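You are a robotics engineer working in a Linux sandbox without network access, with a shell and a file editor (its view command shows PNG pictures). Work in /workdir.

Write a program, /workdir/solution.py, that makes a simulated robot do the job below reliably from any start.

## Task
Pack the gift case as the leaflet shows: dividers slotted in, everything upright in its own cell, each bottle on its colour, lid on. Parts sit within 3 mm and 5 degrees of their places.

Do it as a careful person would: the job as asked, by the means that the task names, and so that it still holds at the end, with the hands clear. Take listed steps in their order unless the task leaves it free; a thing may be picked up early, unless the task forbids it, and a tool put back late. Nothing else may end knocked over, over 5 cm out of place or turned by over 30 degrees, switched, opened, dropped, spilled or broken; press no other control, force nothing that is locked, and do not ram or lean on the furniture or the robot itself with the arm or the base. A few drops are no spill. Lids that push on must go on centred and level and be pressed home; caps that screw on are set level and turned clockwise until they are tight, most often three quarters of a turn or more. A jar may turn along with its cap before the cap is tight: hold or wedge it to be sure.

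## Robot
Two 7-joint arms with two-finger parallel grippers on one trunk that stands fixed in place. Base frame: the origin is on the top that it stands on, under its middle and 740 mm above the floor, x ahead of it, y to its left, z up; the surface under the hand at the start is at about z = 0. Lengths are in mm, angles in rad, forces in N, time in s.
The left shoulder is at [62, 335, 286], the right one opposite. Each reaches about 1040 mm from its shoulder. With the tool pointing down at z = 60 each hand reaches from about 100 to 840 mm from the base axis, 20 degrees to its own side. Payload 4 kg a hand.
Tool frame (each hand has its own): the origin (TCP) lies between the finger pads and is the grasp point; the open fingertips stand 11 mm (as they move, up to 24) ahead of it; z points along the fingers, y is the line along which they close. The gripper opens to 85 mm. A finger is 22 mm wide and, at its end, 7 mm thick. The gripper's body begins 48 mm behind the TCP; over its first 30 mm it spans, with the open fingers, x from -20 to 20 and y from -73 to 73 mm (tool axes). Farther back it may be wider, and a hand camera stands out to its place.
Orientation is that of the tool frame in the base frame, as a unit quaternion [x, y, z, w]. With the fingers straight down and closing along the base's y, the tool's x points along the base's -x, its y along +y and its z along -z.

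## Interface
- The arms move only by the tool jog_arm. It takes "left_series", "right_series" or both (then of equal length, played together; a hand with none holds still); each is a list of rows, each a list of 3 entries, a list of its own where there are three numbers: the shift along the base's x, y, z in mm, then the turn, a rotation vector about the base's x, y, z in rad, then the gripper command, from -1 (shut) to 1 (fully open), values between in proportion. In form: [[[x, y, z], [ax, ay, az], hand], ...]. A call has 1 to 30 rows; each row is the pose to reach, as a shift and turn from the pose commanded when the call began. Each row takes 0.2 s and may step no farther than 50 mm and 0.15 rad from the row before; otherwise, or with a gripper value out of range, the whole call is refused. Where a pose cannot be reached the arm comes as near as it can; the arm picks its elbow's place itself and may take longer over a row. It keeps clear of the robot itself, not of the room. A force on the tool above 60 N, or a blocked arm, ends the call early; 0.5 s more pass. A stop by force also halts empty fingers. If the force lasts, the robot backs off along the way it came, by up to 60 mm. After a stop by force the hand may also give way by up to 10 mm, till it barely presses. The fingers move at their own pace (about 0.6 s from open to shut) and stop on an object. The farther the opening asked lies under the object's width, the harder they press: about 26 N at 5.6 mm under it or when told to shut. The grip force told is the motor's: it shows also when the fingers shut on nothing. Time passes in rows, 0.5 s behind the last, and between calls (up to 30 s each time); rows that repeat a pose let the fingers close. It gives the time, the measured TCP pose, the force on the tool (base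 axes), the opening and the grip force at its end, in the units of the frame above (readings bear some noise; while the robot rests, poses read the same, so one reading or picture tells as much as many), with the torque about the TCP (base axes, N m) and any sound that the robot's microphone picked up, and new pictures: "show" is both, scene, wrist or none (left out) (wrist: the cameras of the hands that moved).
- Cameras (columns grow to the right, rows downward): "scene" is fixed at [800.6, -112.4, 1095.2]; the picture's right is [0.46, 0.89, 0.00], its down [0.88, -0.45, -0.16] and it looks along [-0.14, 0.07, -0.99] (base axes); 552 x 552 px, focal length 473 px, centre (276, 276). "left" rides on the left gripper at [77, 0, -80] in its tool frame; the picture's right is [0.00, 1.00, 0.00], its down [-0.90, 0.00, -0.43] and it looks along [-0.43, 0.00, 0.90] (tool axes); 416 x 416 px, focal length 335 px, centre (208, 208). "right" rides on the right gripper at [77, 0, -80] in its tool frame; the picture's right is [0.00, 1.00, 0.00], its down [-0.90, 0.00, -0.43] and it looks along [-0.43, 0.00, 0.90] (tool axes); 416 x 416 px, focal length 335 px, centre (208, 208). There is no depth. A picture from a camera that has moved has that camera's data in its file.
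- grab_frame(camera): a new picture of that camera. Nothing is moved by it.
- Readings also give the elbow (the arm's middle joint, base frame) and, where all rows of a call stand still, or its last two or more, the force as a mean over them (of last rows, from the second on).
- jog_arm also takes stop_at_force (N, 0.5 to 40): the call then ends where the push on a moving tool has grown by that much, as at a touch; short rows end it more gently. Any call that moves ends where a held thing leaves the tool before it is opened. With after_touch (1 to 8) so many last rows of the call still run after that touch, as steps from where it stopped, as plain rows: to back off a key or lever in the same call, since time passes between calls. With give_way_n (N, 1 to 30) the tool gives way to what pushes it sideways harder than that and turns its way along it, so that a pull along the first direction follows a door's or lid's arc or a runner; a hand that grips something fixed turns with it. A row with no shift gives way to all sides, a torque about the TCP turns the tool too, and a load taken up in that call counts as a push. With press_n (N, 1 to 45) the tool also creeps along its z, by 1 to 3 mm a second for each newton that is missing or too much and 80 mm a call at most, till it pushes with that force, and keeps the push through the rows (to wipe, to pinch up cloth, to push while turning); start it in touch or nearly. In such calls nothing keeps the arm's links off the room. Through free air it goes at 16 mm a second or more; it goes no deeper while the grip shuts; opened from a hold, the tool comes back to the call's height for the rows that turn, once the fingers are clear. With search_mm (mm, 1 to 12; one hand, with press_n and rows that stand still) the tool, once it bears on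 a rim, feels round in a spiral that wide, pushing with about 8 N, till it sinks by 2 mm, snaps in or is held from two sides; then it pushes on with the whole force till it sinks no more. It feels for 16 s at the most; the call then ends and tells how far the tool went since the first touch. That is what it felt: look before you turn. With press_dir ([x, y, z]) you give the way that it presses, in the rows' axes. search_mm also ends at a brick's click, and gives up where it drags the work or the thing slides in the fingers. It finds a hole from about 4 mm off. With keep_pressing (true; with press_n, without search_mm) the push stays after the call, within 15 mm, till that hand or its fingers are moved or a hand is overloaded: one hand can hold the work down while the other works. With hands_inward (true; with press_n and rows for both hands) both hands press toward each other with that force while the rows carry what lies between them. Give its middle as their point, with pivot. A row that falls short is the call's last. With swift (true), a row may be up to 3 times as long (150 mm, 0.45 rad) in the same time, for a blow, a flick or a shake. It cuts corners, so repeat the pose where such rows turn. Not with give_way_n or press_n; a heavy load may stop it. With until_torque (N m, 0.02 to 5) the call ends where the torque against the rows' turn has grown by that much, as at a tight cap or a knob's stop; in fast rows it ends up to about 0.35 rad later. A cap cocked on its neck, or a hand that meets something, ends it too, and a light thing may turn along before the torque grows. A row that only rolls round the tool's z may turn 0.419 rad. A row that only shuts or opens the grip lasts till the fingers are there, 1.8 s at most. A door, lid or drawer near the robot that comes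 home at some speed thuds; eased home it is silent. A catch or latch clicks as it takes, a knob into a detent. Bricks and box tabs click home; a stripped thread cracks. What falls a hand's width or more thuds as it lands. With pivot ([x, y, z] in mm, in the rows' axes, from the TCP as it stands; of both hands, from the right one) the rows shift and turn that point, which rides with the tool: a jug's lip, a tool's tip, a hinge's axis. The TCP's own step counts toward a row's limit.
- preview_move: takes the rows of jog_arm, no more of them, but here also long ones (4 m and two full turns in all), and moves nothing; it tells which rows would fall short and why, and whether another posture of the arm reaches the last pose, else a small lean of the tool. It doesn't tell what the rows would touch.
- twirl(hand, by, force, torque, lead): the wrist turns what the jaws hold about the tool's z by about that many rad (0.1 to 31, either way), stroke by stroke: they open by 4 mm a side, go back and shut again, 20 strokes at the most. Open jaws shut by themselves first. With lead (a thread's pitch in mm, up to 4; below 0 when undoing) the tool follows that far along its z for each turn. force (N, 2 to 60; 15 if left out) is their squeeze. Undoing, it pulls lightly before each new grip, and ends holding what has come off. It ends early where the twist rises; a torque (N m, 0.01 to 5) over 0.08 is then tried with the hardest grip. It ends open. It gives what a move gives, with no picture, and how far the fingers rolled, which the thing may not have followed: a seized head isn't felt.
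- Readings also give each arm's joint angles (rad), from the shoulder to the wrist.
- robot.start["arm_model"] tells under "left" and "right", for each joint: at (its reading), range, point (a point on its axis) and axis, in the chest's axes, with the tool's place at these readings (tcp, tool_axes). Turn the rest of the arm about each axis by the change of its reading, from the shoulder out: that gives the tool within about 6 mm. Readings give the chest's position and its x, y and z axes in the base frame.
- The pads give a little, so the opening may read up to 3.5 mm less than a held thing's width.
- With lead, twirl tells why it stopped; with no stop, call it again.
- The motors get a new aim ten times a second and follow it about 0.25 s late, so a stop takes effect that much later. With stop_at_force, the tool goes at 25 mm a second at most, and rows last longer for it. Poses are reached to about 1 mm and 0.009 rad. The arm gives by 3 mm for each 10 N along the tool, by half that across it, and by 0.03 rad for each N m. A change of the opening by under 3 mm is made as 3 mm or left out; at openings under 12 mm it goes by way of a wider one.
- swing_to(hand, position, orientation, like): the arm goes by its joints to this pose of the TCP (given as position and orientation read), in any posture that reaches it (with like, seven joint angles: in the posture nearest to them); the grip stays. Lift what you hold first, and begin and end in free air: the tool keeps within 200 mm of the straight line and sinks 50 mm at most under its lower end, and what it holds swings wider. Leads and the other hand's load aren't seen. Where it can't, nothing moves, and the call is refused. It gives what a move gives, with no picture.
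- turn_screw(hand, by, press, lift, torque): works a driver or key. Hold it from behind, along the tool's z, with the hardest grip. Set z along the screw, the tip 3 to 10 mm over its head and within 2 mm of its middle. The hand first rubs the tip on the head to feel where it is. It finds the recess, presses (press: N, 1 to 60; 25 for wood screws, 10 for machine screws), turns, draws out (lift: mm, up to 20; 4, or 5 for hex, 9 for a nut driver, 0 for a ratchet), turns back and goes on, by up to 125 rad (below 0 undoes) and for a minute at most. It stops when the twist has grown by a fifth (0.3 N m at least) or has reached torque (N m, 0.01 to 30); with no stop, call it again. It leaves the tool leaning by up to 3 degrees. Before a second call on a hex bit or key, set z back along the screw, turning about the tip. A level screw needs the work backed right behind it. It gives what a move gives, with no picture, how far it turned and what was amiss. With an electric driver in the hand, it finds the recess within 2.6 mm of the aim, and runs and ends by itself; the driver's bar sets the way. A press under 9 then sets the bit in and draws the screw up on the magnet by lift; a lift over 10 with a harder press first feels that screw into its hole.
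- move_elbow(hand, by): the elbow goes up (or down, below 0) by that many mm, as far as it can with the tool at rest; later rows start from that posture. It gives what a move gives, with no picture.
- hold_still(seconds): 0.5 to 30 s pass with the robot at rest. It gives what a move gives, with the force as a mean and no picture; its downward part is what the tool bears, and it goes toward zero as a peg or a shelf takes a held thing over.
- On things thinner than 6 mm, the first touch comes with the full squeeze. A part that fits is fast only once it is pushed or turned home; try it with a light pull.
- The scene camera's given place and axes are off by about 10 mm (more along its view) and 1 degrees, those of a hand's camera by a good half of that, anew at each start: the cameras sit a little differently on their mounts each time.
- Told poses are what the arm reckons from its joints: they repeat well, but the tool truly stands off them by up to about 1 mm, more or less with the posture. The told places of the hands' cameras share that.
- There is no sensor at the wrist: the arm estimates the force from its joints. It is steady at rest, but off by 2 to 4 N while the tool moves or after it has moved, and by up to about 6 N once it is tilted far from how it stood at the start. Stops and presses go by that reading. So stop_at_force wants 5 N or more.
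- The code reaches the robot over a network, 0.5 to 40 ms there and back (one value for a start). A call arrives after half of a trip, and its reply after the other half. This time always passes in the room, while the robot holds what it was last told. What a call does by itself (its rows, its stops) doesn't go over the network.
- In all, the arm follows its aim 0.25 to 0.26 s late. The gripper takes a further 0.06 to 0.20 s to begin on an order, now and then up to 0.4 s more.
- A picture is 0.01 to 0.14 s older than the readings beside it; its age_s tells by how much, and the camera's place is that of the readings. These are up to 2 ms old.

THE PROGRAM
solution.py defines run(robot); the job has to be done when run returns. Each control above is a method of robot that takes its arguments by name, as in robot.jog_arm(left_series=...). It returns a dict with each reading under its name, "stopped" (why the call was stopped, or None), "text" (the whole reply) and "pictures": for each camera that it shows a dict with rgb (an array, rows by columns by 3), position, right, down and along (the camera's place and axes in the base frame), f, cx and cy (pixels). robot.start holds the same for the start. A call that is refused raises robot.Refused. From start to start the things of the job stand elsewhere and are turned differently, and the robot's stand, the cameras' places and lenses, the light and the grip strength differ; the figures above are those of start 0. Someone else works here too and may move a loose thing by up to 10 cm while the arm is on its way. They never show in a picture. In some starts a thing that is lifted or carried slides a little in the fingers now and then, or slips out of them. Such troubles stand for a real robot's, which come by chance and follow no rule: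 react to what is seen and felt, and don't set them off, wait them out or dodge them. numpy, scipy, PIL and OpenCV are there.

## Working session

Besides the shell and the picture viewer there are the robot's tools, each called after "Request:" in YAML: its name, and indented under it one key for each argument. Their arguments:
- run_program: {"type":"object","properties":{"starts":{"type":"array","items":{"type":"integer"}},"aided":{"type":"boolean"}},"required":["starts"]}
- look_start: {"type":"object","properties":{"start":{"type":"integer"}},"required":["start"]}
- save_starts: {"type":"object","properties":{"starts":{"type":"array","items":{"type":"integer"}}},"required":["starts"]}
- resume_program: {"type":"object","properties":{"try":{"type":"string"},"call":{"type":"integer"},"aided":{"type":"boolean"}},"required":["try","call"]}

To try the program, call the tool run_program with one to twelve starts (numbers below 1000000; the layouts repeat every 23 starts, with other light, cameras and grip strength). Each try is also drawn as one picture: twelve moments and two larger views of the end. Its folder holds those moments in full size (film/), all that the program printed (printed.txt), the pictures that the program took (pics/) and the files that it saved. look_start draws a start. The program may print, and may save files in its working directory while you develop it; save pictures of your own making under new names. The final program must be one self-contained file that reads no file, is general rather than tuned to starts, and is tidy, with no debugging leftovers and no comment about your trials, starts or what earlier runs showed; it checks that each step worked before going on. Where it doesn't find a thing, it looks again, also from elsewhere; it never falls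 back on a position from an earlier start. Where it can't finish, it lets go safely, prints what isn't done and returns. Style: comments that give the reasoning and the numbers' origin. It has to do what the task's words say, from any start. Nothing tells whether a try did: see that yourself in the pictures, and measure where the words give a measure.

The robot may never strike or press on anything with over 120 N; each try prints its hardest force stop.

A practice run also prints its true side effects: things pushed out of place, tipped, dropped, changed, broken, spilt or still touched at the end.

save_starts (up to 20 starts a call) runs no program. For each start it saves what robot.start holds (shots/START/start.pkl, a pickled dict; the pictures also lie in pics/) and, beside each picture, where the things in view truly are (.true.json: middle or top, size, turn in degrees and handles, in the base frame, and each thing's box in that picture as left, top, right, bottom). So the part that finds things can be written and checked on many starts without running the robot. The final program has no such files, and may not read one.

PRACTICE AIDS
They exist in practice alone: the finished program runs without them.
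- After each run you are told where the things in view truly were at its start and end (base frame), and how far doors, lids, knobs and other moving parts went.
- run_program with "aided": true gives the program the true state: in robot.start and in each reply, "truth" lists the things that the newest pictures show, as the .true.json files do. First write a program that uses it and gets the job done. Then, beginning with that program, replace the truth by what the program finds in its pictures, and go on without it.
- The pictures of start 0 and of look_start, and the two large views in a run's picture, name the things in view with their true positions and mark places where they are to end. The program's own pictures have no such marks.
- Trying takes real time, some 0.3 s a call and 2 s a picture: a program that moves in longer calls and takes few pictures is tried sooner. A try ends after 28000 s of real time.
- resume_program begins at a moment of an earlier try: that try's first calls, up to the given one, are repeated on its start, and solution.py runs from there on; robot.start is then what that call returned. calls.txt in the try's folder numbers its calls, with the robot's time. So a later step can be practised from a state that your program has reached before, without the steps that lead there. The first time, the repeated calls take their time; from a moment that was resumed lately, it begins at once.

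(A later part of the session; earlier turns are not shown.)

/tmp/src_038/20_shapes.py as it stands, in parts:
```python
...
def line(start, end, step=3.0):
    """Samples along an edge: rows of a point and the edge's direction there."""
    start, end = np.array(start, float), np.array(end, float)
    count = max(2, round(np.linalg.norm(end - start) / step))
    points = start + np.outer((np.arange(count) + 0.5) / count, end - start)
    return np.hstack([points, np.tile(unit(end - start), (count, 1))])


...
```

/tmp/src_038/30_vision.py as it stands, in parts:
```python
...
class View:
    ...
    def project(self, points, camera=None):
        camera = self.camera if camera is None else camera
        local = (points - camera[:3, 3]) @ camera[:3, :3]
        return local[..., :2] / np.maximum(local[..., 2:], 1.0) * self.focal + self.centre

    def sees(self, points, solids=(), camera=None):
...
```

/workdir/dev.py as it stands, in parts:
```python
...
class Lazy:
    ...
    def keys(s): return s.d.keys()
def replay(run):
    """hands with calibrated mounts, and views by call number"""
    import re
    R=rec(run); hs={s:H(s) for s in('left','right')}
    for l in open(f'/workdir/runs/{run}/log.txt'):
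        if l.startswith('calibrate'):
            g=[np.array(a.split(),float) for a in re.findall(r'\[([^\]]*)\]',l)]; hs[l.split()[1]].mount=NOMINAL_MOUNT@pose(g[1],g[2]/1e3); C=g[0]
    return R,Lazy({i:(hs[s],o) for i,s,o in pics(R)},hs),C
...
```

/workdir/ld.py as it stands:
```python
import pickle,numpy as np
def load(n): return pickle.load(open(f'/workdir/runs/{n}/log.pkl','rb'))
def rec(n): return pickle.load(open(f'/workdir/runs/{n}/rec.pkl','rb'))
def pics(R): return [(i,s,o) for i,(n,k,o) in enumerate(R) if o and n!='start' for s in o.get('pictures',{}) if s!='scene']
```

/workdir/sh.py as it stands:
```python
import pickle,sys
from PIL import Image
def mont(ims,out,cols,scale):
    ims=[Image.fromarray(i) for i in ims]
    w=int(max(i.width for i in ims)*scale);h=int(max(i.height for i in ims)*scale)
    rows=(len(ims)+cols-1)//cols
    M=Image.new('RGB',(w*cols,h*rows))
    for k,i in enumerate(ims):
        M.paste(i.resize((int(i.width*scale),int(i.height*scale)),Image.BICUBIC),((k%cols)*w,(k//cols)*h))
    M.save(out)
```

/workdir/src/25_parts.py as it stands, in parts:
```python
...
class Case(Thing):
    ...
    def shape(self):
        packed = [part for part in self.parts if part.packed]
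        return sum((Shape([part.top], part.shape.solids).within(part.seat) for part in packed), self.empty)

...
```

```bash
cd /workdir; grep -v "^  #\|settle\|^refit\|    ev" runs/041_start12/log.txt | cut -c1-200 | sed -n 1,60p; ls runs/041_start12/ runs/041_start12/film; cat src/10_geometry.py src/20_shapes.py
```

```text
spot 0.4712051451206207 [524.  18.   8.] 1.56
spot 0.43136540055274963 [534.  18.  -4.] 1.59
spot 0.4433160722255707 [528.  28.  -4.] 1.59
spot 0.44259101152420044 [518.  22.  -4.] 1.59
spot 0.44624659419059753 [524.  12.  -4.] 1.59
calibrate left [525.77  19.84   7.88   1.57] [ 1.27 -1.89 -9.71] [ 0.94 -0.35  8.09] 0.94 0.8403819918144612 [526.02  19.98   1.98  -1.88 -14.3 ]
spot 0.447296142578125 [528.  18.   8.] 1.56
spot 0.4629061222076416 [524.  16.   8.] 1.56
spot 0.4541179835796356 [522.  20.   8.] 1.56
spot 0.4642164409160614 [526.  22.   8.] 1.56
calibrate right [525.22  19.65   8.12   1.57] [-1.65 -2.63 -4.78] [-1.4   8.04  1.88] 0.92 0.7967257844474761 [525.    19.     1.    -2.69  -1.33]
tops [0.73 0.72 0.72 0.7  0.69 0.61 0.6  0.58 0.58 0.53]
costs [0.28 0.16 0.08 0.25 0.08 0.17 0.09 0.21 0.12 0.33] margin 0.43
=== pack long divider
DROP long divider (np.float64(1.1988541256716776), 0.9536437795216928, -27.28874748915232) (0, np.float64(-0.1260789250177376), 0)
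   cand 0.9 [ 592.63 -269.41   30.34] [0.63 0.   0.78]
   cand 0.9 [ 592.65 -269.41   30.36] [0.63 0.   0.77]
   cand 0.9 [ 592.65 -269.41   30.36] [0.63 0.   0.77]
   cand 0.82 [ 593.53 -269.35   30.69] [0.66 0.   0.75]
   cand 0.81 [ 593.65 -269.41   29.81] [ 0.67 -0.    0.74]
   cand 0.81 [ 593.67 -269.39   29.73] [ 0.67 -0.    0.74]
fallen 0.900161215538605 [[   0.     -0.78    0.63  574.94]
 [   1.      0.      0.   -269.43]
 [  -0.      0.63    0.78    8.64]
 [   0.      0.      0.      1.  ]]
=== pack long divider
   cand 0.9 [ 592.62 -269.46   30.43] [0.63 0.   0.77]
   cand 0.9 [ 592.62 -269.46   30.44] [0.63 0.   0.77]
   cand 0.9 [ 592.62 -269.46   30.44] [0.63 0.   0.77]
   cand 0.9 [ 592.63 -269.46   30.46] [0.63 0.   0.77]
   cand 0.81 [ 593.68 -269.4    29.94] [0.67 0.   0.74]
   cand 0.7 [ 592.62 -269.46   30.44] [-0.63 -0.   -0.77]
fallen 0.8999505539270404 [[   0.     -0.77    0.63  574.92]
 [   1.      0.      0.   -269.47]
 [  -0.      0.63    0.77    8.73]
 [   0.      0.      0.      1.  ]]
=== pack long divider
   cand 0.9 [ 592.74 -269.44   30.62] [0.63 0.   0.77]
   cand 0.9 [ 592.74 -269.44   30.62] [0.63 0.   0.77]
   cand 0.9 [ 592.7  -269.45   30.64] [ 0.63 -0.    0.78]
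   cand 0.9 [ 592.71 -269.45   30.64] [ 0.63 -0.    0.78]
   cand 0.85 [ 593.66 -269.35   31.05] [0.67 0.   0.74]
   cand 0.85 [ 593.66 -269.35   30.97] [0.67 0.   0.74]
fallen 0.9001277069504015 [[   0.     -0.77    0.63  575.02]
 [   1.      0.      0.   -269.44]
 [  -0.      0.63    0.77    8.94]
 [   0.      0.      0.      1.  ]]
=== pack long divider
   cand 0.91 [ 592.64 -269.5    30.49] [ 0.63 -0.    0.77]
   cand 0.91 [ 592.64 -269.5    30.49] [ 0.63 -0.    0.77]
   cand 0.9 [ 592.64 -269.5    30.48] [ 0.63 -0.    0.77]
   cand 0.83 [ 593.71 -269.42   30.08] [0.67 0.   0.74]
   cand 0.82 [ 593.72 -269.39   30.03] [0.67 0.   0.74]
   cand 0.81 [ 593.79 -269.44   31.38] [0.67 0.   0.74]
fallen 0.9052736813542344 [[   0.     -0.77    0.63  574.93]
 [   1.      0.     -0.   -269.49]
 [   0.      0.63    0.77    8.81]
 [   0.      0.      0.      1.  ]]
=== pack long divider
   cand 0.9 [ 592.62 -269.39   30.49] [ 0.63 -0.    0.78]
runs/041_start12/:
calls.txt
film
film.png
log.txt
pics
printed.txt
rec.pkl
solution.py

runs/041_start12/film:
00_0s.png
01_24s.png
02_58s.png
03_93s.png
04_126s.png
05_178s.png
06_258s.png
07_359s.png
08_464s.png
09_592s.png
10_850s.png
11_981s.png
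"""Packs the gift case as its leaflet shows: dividers, measure, tube, bottles and lid.

The fits leave 0.5 to 1.5 mm, far less than the cameras' given places are good for. So the hand
cameras are calibrated on the case first, and each part is measured against the case in one and the
same picture while it hangs above its seat. Every step is checked by eye or by touch. A part that
has been moved or has slipped is searched for afresh, and picked up even if it has fallen over.
"""

from contextlib import suppress
from functools import lru_cache
from itertools import product

import cv2
import numpy as np
from scipy.optimize import linear_sum_assignment
from scipy.spatial.transform import Rotation

# ------------------------------------------------------------------------------------------
# Poses: 4 x 4 matrices, in mm and rad
# ------------------------------------------------------------------------------------------

UP = np.array([0.0, 0.0, 1.0])


def pose(place=(0, 0, 0), turn=(0, 0, 0)):
    """A pose from a place and a turn, given as a rotation vector or a matrix."""
    turn = np.array(turn, float)
    result = np.eye(4)
    result[:3, :3] = turn if turn.ndim == 2 else cv2.Rodrigues(turn)[0]
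    result[:3, 3] = place
    return result


def upright(x, y, z=0.0, yaw=0.0):
    return pose((x, y, z), (0, 0, yaw))


def inverse(frame):
    return pose(-frame[:3, 3] @ frame[:3, :3], frame[:3, :3].T)


def carry(frame, points):
    """Points given in a frame, expressed in that frame's parent."""
    return np.asarray(points, float) @ frame[:3, :3].T + frame[:3, 3]


def place_of(frame):
    return frame[:3, 3].copy()


def yaw_of(frame):
    return np.arctan2(frame[1, 0], frame[0, 0])


def turn_between(start, end):
    """The rotation vector, in base axes, that turns one frame's axes into the other's."""
    return Rotation.from_matrix(end[:3, :3] @ start[:3, :3].T).as_rotvec()


def raised(frame, by):
    return pose(by * UP) @ frame


def backed(tool, by):
    """A tool pose, drawn back along its fingers."""
    return tool @ pose(-by * UP)


def tilt_of(frame):
    return np.arccos(np.clip(frame[2, 2], -1, 1))


def wrap(angle, period=2 * np.pi):
    return (angle + period / 2) % period - period / 2


def unit(vectors):
    return vectors / (np.linalg.norm(vectors, axis=-1, keepdims=True) + 1e-12)


# ------------------------------------------------------------------------------------------
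# Shapes: the edges that a camera can see of a thing, and the solids that hide other edges
# ------------------------------------------------------------------------------------------

def line(start, end, step=3.0):
    """Samples along an edge: rows of a point and the edge's direction there."""
    start, end = np.array(start, float), np.array(end, float)
    count = max(2, round(np.linalg.norm(end - start) / step))
    points = start + np.outer((np.arange(count) + 0.5) / count, end - start)
    return np.hstack([points, np.tile(unit(end - start), (count, 1))])


def circle(x, y, z, radius, count=32):
    angle = np.arange(count) * 2 * np.pi / count
    cos, sin = np.cos(angle), np.sin(angle)
    return np.c_[x + radius * cos, y + radius * sin, 0 * cos + z, -sin, cos, 0 * cos]


def rectangle(half_x, half_y, z, step=3.0):
    corners = [(-half_x, -half_y, z), (half_x, -half_y, z), (half_x, half_y, z), (-half_x, half_y, z)]
    return np.vstack([line(corners[k - 1], corners[k], step) for k in range(4)])


def moved(frame, edges):
    return np.hstack([carry(frame, edges[:, :3]), edges[:, 3:] @ frame[:3, :3].T])


class Box:
    """A solid between two corners of a frame."""

    def __init__(self, low, high, frame=np.eye(4)):
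        self.low, self.high, self.frame = np.minimum(low, high), np.maximum(low, high), frame
        self.middle = carry(frame, (self.low + self.high) / 2)

    def within(self, frame):
        return Box(self.low, self.high, frame @ self.frame)

    def grown(self, by):
        return Box(self.low - by, self.high + by, self.frame)

    def span(self, start, step):
        """Where lines start + t * step, in the box's own frame, enter and leave it."""
        step = np.where(abs(step) < 1e-9, 1e-9, step)
        one, other = (self.low - start) / step, (self.high - start) / step
        return np.minimum(one, other).max(1), np.maximum(one, other).min(1)

    def distance(self, points):
        """From the nearest of some points to the box; below 0 if that point lies inside."""
        own = carry(inverse(self.frame), points)
        beyond = np.maximum(self.low - own, own - self.high)
        return (np.linalg.norm(np.maximum(beyond, 0), axis=1) + np.minimum(beyond.max(1), 0)).min()

    def hides(self, points, eye):
        """Whether the lines from points to an eye run through the solid for more than a graze."""
        own = inverse(self.frame)
        start = carry(own, points)
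        enter, leave = self.span(start, unit(carry(own, eye) - start))
        return np.minimum(leave, np.linalg.norm(points - eye, axis=1)) - np.maximum(enter, 0) > 1.0


class Cylinder(Box):
    """A solid round a frame's z axis."""

    def __init__(self, radius, bottom, top, frame=np.eye(4)):
        super().__init__((-radius, -radius, bottom), (radius, radius, top), frame)

    def within(self, frame):
        return Cylinder(self.high[0], self.low[2], self.high[2], frame @ self.frame)

    def span(self, start, step):
        enter, leave = super().span(start, step)
        a = (step[:, :2] ** 2).sum(1) + 1e-12
        middle = -(start[:, :2] * step[:, :2]).sum(1) / a
        square = middle ** 2 - ((start[:, :2] ** 2).sum(1) - self.high[0] ** 2) / a
        half = np.sqrt(np.maximum(square, 0))
        return np.maximum(enter, middle - half), np.minimum(leave, middle + half)


def clearance(points, solids):
    return min([solid.distance(np.asarray(points)) for solid in solids], default=np.inf)


class Shape:
    """A rigid thing in its own frame. Its `outline` edges are rounded or faint, so they count
    only where they stand out against the background."""

    def __init__(self, edges, solids=(), outline=()):
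        self.edges, self.solids = np.vstack([*edges, *outline]), list(solids)
        self.outline = np.arange(len(self.edges)) >= sum(map(len, edges))

    def within(self, frame):
        edges = moved(frame, self.edges)
        return Shape([edges[~self.outline]], [solid.within(frame) for solid in self.solids],
                     [edges[self.outline]])

    def __add__(self, other):
        return Shape([self.edges[~self.outline], other.edges[~other.outline]], self.solids + other.solids,
                     [self.edges[self.outline], other.edges[other.outline]])

    def shows(self, eye):
        """Which edges count from a viewpoint that is given in the shape's frame."""
        shown = np.ones(len(self.edges), bool)
        points = self.edges[self.outline, :3]
        for solid in self.solids if len(points) else ():
            shown[self.outline] &= ~solid.hides(points, 2 * points - eye)
        return shown


class Turned(Shape):
    """A body of revolution as it is seen from the side: its end `rings`, and the outline of its
    `flanks`. A flank runs from one (radius, z) to another."""

    def __init__(self, rings, flanks, solids):
        meridian = np.vstack([line((r0, 0, z0), (r1, 0, z1)) for (r0, z0), (r1, z1) in flanks])
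        outline = [moved(upright(0, 0, 0, yaw), meridian) for yaw in np.radians(range(0, 360, 5))]
        super().__init__(rings, solids, outline)
        self.normals = unit(np.cross(np.cross(UP, self.edges[:, :3]), self.edges[:, 3:]))

    def shows(self, eye):
        """Of the meridians, which lie 5 degrees apart, those that the line of sight grazes."""
        grazed = abs((self.normals * unit(eye - self.edges[:, :3])).sum(1)) < np.radians(2.5)
        return grazed | ~self.outline
```

View /workdir/runs/041_start12/film.png

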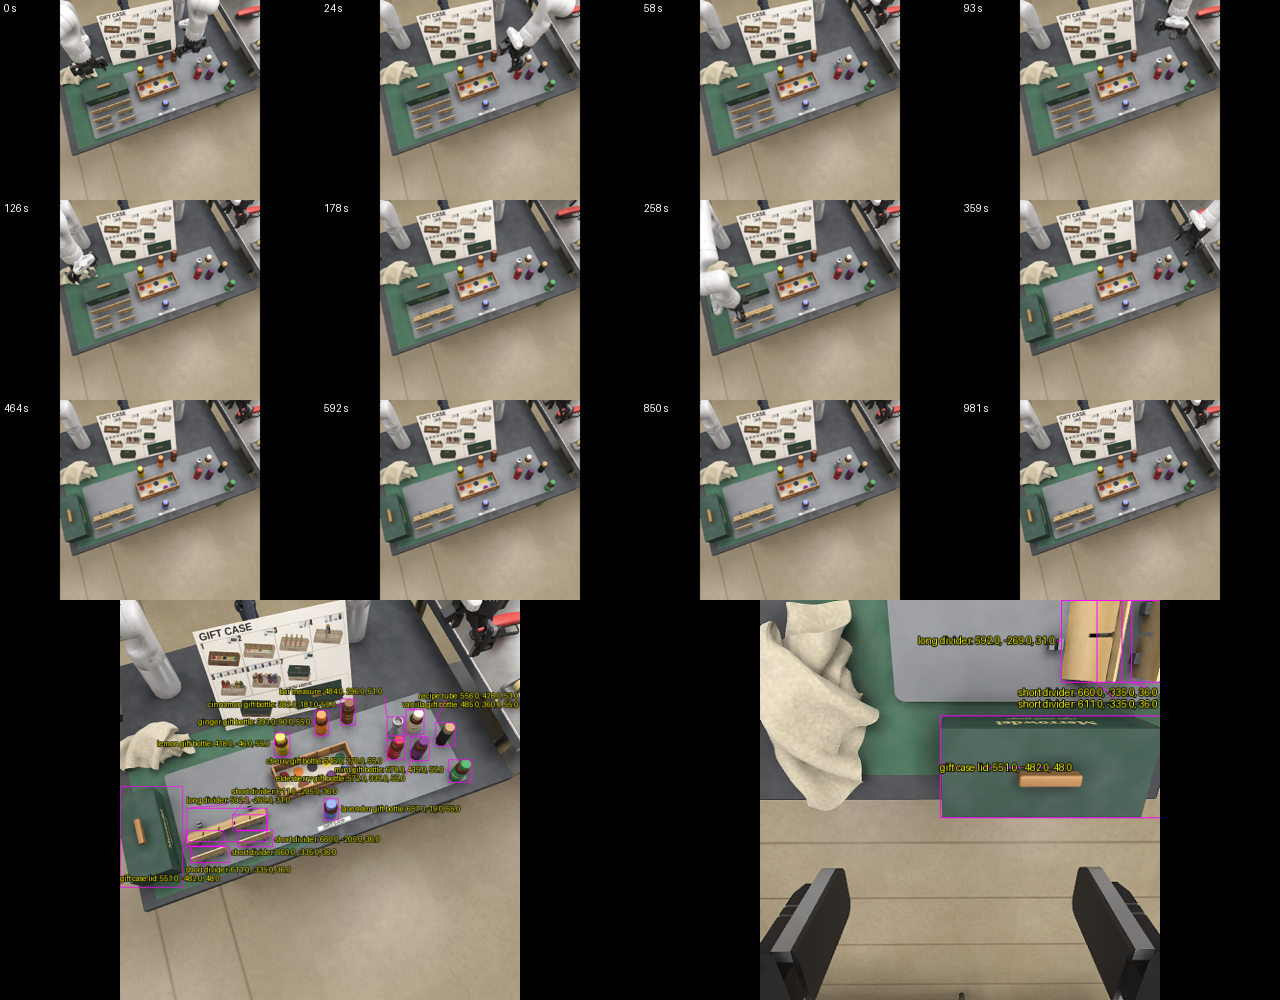

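```bash
cd /workdir && grep -v "^  #\|settle\|^refit\|    ev\|^sight\|^spot\|foot\|down\|seated" runs/041_start4/log.txt | cut -c1-200 | sed -n 5,70p; ls runs/041_start4/pics | tail -12; cat > t62.py <<'E'
from dev import *
run='041_start4'; R,Vw,C=replay(run)
ids=sorted(Vw.keys())[-4:]
print(ids)
mont([Vw[i].rgb.astype(np.uint8) for i in ids],'v/a.png',2,1.3)
E
python t62.py
```

```text
=== pack long divider
DROP long divider (np.float64(1.1095081600159924), -0.9390658737589754, -52.578783854101) (0, np.float64(-0.06915351587397442), 0)
   cand 0.87 [ 565.12 -270.61   50.62] [-0. -0.  1.]
   cand 0.87 [ 565.11 -270.61   50.62] [-0. -0.  1.]
   cand 0.74 [ 565.12 -270.61   50.62] [ 0.  0. -1.]
   cand 0.74 [ 565.11 -270.61   50.62] [ 0.  0. -1.]
   cand 0.44 [ 558.41 -271.04   51.3 ] [-0.24 -0.   -0.97]
   cand 0.4 [ 691.28 -162.47   38.33] [-0.3  -0.    0.96]
fallen 0.868943680339962 [[   0.      1.     -0.    565.18]
 [  -1.      0.     -0.   -270.56]
 [  -0.      0.      1.     22.62]
 [   0.      0.      0.      1.  ]]
=== pack long divider
grip -14.9917188232318 234 3 [ 0.    0.   63.98] 0.15815882607323797 [ 565.18 -270.56   22.62]
=== pack short divider 1
DROP short divider 1 (np.float64(1.361648757984295), -0.7579339687990916, -24.268112140415642) (0, np.float64(-0.13630179006473517), 0)
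   cand 0.64 [ 705.05 -336.33   10.9 ] [ 1.   -0.01 -0.05]
   cand 0.57 [ 705.05 -336.33   10.9 ] [-1.    0.01  0.05]
   cand 0.43 [ 659.67 -205.13   42.49] [-0.06 -0.02  1.  ]
   cand 0.4 [ 656.49 -205.64   35.55] [0.09 0.   1.  ]
   cand 0.39 [ 656.49 -205.64   35.55] [-0.09 -0.   -1.  ]
   cand 0.39 [ 697.43 -335.86   30.75] [-0.69 -0.   -0.73]
fallen 0.6389150278666661 [[   0.01    0.05    1.    677.08]
 [   1.      0.01   -0.01 -335.92]
 [  -0.01    1.     -0.05   12.25]
 [   0.      0.      0.      1.  ]]
=== pack short divider 1
grip -14.999999936779727 170 3 [ 0.    0.   63.98] 1.2074182745060872e-06 [ 659.81 -205.08    8.  ]
   cand 0.65 [ 705.13 -336.17   11.16] [ 1.   -0.02 -0.04]
   cand 0.6 [ 705.13 -336.17   11.16] [-1.    0.02  0.04]
   cand 0.45 [ 609.28 -205.44   43.23] [ 0. -0.  1.]
   cand 0.4 [687.31 -94.82  43.73] [ 0.27  0.05 -0.96]
   cand 0.39 [ 687.52 -106.45   42.92] [ 0.27  0.02 -0.96]
   cand 0.39 [686.63 -95.9   45.96] [ 0.27 -0.01 -0.96]
fallen 0.6547660223146942 [[   0.02    0.04    1.    677.16]
 [   1.      0.     -0.02 -335.7 ]
 [  -0.      1.     -0.04   12.26]
 [   0.      0.      0.      1.  ]]
=== pack short divider 2
grip -14.999999936779727 116 3 [ 0.    0.   63.98] 1.2074182745060872e-06 [ 609.73 -205.03    8.  ]
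   cand 0.39 [ 665.18 -333.52   52.87] [ 0.25 -0.02 -0.97]
   cand 0.38 [ 693.77 -334.79   32.5 ] [0.92 0.   0.4 ]
   cand 0.37 [ 693.77 -334.79   32.5 ] [-0.92 -0.   -0.4 ]
   cand 0.37 [ 695.22 -334.97   37.16] [-0.65  0.01 -0.76]
   cand 0.36 [ 692.85 -334.85   39.18] [-0.56  0.01 -0.83]
   cand 0.36 [ 665.18 -333.52   52.87] [-0.25  0.02  0.97]
fallen 0.3860562313255623 [[  -0.03   -0.97    0.25  658.14]
 [  -1.      0.02   -0.02 -332.84]
 [   0.02   -0.25   -0.97   79.96]
 [   0.      0.      0.      1.  ]]
=== pack short divider 3
grip -14.999999936779727 54 3 [ 0.    0.   63.98] 1.2074182745060872e-06 [ 609.54 -335.29    8.  ]
   cand 0.65 [ 705.19 -336.29   10.59] [ 1.   -0.02 -0.06]
   cand 0.63 [ 705.   -336.26   11.  ] [ 1.   -0.01 -0.05]
   cand 0.59 [ 705.19 -336.29   10.59] [-1.    0.02  0.06]
   cand 0.56 [ 705.   -336.26   11.  ] [-1.    0.01  0.05]
   cand 0.4 [ 698.07 -335.69   28.78] [0.7  0.01 0.72]
   cand 0.38 [687.42 -94.7   46.97] [ 0.32 -0.05 -0.95]
fallen 0.6518791729908002 [[   0.02    0.06    1.    677.24]
 [   1.      0.01   -0.02 -335.79]
 [  -0.01    1.     -0.06   12.25]
 [   0.      0.      0.      1.  ]]
=== pack short divider 4
grip -6.069818202997664 4 56.0 [ 0.   17.36 28.  ] 3.441218837772272 [ 677.24 -335.79   12.25]
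   cand 0.47 [687.   -97.47  44.24] [ 0.27  0.06 -0.96]
   cand 0.46 [ 690.22 -333.77   44.82] [ 0.27 -0.07 -0.96]
915_right.json
915_right.png
917_right.json
917_right.png
920_right.json
920_right.png
922_right.json
922_right.png
924_right.json
924_right.png
926_right.json
926_right.png
[859, 861, 863, 865]
```

View /workdir/v/a.png

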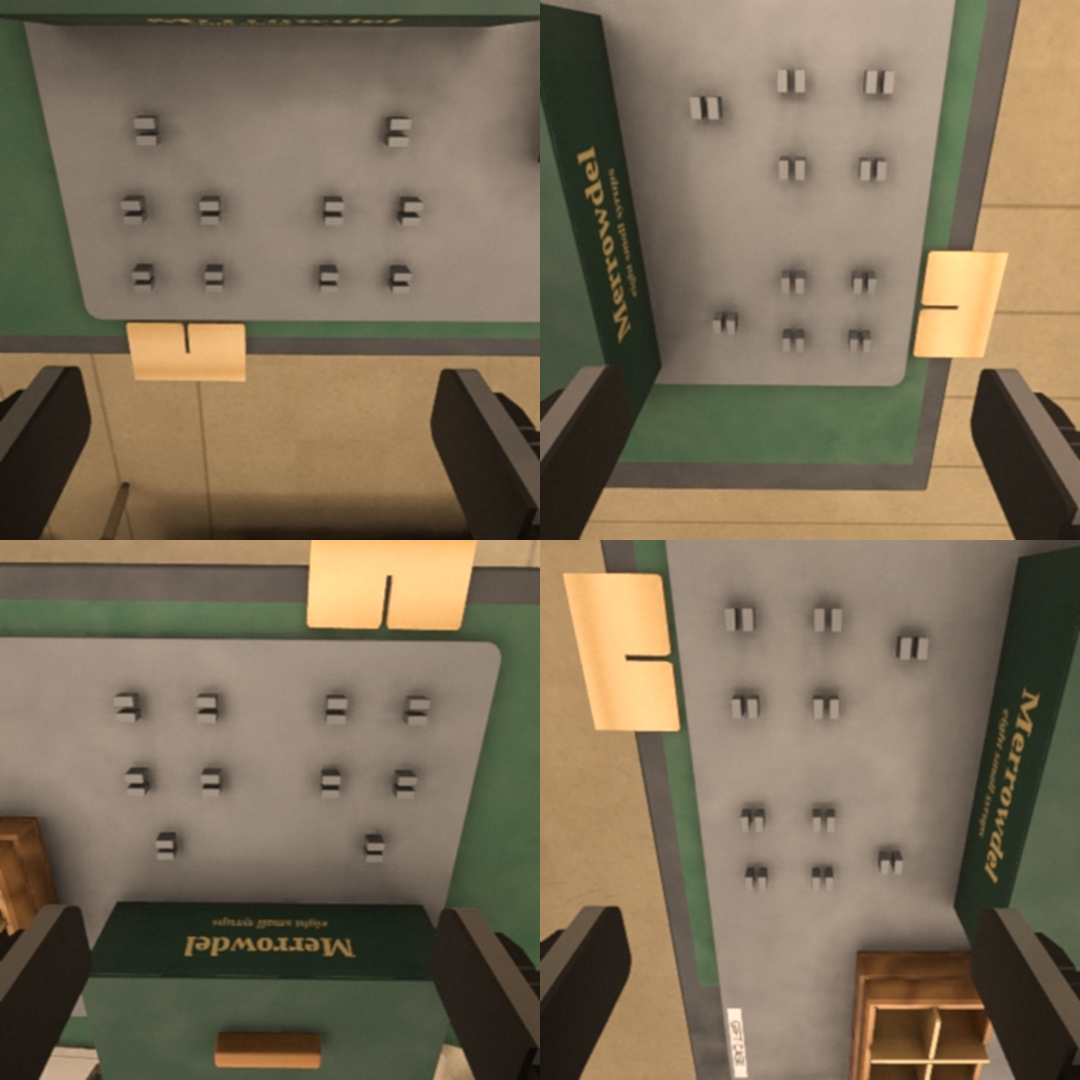

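```bash
cd /workdir && grep -n "grip -6.06" runs/041_start4/log.txt; awk '/grip -6.06/{f=1} f{print; n++} n>22{exit}' runs/041_start4/log.txt | cut -c1-200; grep -v "^  #\|settle\|^refit\|    ev\|^sight\|^spot\|foot\|down\|seated\|cand\|^ \[" runs/041_start9/log.txt | cut -c1-200 | sed -n 5,70p
```

```text
1078:grip -6.069818202997664 4 56.0 [ 0.   17.36 28.  ] 3.441218837772272 [ 677.24 -335.79   12.25]
grip -6.069818202997664 4 56.0 [ 0.   17.36 28.  ] 3.441218837772272 [ 677.24 -335.79   12.25]
  #503 jog r 1178.1 22 [616.9, -369.8, 233.1] F [-0.6, 0.4, 1.4] w 65.9  
  #504 jog r 1181.6 15 [707.9, -336.2, 174.3] F [-1.4, 0.1, 2.3] w 65.9  
  #505 jog r 1188.2 30 [708.5, -336.4, 53.1] F [-1.0, 0.5, 2.6] w 65.9 {'stop_at_force': 6} 
     settle [-0.42  0.43 -0.23] [ 5.85 -1.62  0.38]
  #506 jog r 1191.3 13 [706.8, -336.2, 28.0] F [0.0, 0.9, 2.7] w 65.9 {'stop_at_force': 6} 
  #507 jog r 1193.2 3 [706.9, -335.8, 29.2] F [-0.4, 0.6, 5.4] w 0.0  
  #508 jog r 1195.0 3 [706.9, -335.8, 28.3] F [-1.1, 1.1, 2.9] w 66.4  
  #509 jog l 1197.1 4 [449.6, 431.1, 369.9] F [-1.5, 3.8, -2.4] w 85.3  
  #510 jog r 1198.4 4 [708.2, -335.5, 58.6] F [-0.8, 0.8, 3.2] w 66.4  
  #511 jog r 1200.6 8 [708.4, -335.6, 175.0] F [-0.9, -0.1, 1.9] w 66.4  
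  #512 jog r 1201.9 4 [708.1, -335.6, 228.9] F [-0.1, 0.6, 3.1] w 66.4  
  #513 jog r 1207.0 22 [542.1, -396.1, 301.4] F [-0.3, 1.9, 3.0] w 66.4  
  #514 jog r 1210.5 15 [450.3, -430.3, 340.4] F [-1.6, 0.6, 1.8] w 66.4  
  #515 jog l 1211.4 2 [449.7, 430.0, 339.3] F [-1.3, 0.3, -1.5] w 85.3  
  #516 jog l 1213.8 5 [444.7, 557.2, 325.0] F [-3.0, 2.8, -0.7] w 85.3  
  #517 jog l 1215.2 1 [444.0, 557.5, 324.8] F [-2.8, 2.8, -1.4] w 85.3 {'show': 'wrist'} 
  #518 jog l 1216.9 5 [444.1, 416.3, 323.4] F [-0.2, 1.2, 0.1] w 85.3  
  #519 jog l 1217.7 1 [444.1, 416.8, 323.3] F [-0.2, 1.2, 0.0] w 85.3 {'show': 'wrist'} 
  #520 jog l 1219.2 5 [444.0, 277.3, 323.9] F [-1.0, 2.1, -0.3] w 85.3  
  #521 jog l 1220.0 1 [444.3, 277.7, 324.1] F [-1.0, 2.3, -0.4] w 85.3 {'show': 'wrist'} 
  #522 jog l 1221.5 5 [444.1, 136.4, 323.6] F [-2.7, 1.9, -0.1] w 85.3  
  #523 jog l 1222.3 1 [444.1, 136.9, 323.5] F [-2.8, 2.3, 0.0] w 85.3 {'show': 'wrist'} 
=== pack long divider
DROP long divider (np.float64(-1.4659987036231166), -0.4682395935346999, -25.053206990479936) (0, np.float64(0.19370965688369168), 0)
fallen 0.9245105516563302 [[   0.01    0.01    1.    479.04]
=== pack long divider
fallen 0.93340364564245 [[  -0.01    0.      1.    479.07]
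=== pack long divider
grip -6.657597200756614 193 56.0 [ 0.   -7.16 27.06] 7.6840338422079775 [ 479.07 -320.67   23.3 ]
=== pack short divider 1
DROP short divider 1 (np.float64(-2.0059493375147994), -0.9201068022255237, -34.271173375493376) (0, np.float64(0.12025741658766806), 0)
fallen 0.846360965740724 [[  -0.      0.74   -0.68  597.91]
=== pack short divider 1
grip -14.999999936779727 126 3 [ 0.    0.   63.98] 1.2074182745060872e-06 [ 610.2  -255.56    8.  ]
fallen 0.8324727467591478 [[   0.      0.74   -0.68  598.04]
=== pack short divider 2
grip -14.999999936779727 72 3 [ 0.    0.   63.98] 1.2074182745060872e-06 [ 560.02 -255.31    8.  ]
fallen 0.8430155778378435 [[   0.      0.74   -0.68  598.07]
=== pack short divider 3
grip -12.175670661519147 28 3 [ 0.    0.   71.98] 1.2074182745060872e-06 [ 556.18 -385.71    8.  ]
fallen 0.8038179274172577 [[  -0.      0.39   -0.92  600.93]
=== pack short divider 4
grip -6.093592692469082 4 56.0 [ 0.    9.74 30.59] 7.952793759975923 [ 600.93 -383.77    9.4 ]
fallen 0.7935634325007289 [[  -0.01    0.39   -0.92  600.23]
=== pack short divider 4
grip -6.099594955426847 8 56.0 [ 0.    9.74 30.59] 7.838158981640025 [ 600.23 -383.96   10.16]
fallen 0.8977312677213787 [[  -0.02    0.41    0.91  571.88]
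=== pack short divider 4
grip -6.009706792921187 8 56.0 [ 0.   -9.74 30.59] 9.554896428226867 [ 571.88 -383.88   10.12]
=== pack lid
```

```bash
cd /workdir && cat > t63.py <<'E'
from dev import *
tiles=[]
for run,rack in (('041_start4',(620,-270)),('041_start9',(570,-320)),('041_start7',(620,-220))):
    R,Vw,C=replay(run)
    ids=sorted(Vw.keys())[:20]
    xs=np.arange(-330,170,1.); ys=np.arange(-260,900,1.)
    P=np.stack(np.meshgrid(xs+rack[0],ys+rack[1],indexing='ij'),-1); P=np.dstack([P,np.full(P.shape[:2],8.)])
    st=[]
    for i in ids:
        v=Vw[i]; px=v.project(P).astype(np.float32)
        im=cv2.remap(v.rgb,px,None,cv2.INTER_LINEAR); ok=v.sees(P.reshape(-1,3)).reshape(P.shape[:2])
        im[~ok]=np.nan; st.append(im)
    m=np.nan_to_num(np.nanmedian(st,0)).astype(np.uint8).copy()
    for x in (-260,80):
        for y in range(0,1160,20): cv2.line(m,(y,x+330),(y+6,x+330),(255,0,0),1)
    for y in (-140,740):
        for x in range(0,500,20): cv2.line(m,(y+260,x),(y+260,x+6),(255,0,0),1)
    tiles.append(m)
cv2.imwrite('v/a.png',np.vstack(tiles)[...,::-1])
E
python t63.py 2>/dev/null
```

```text
(no output)
```

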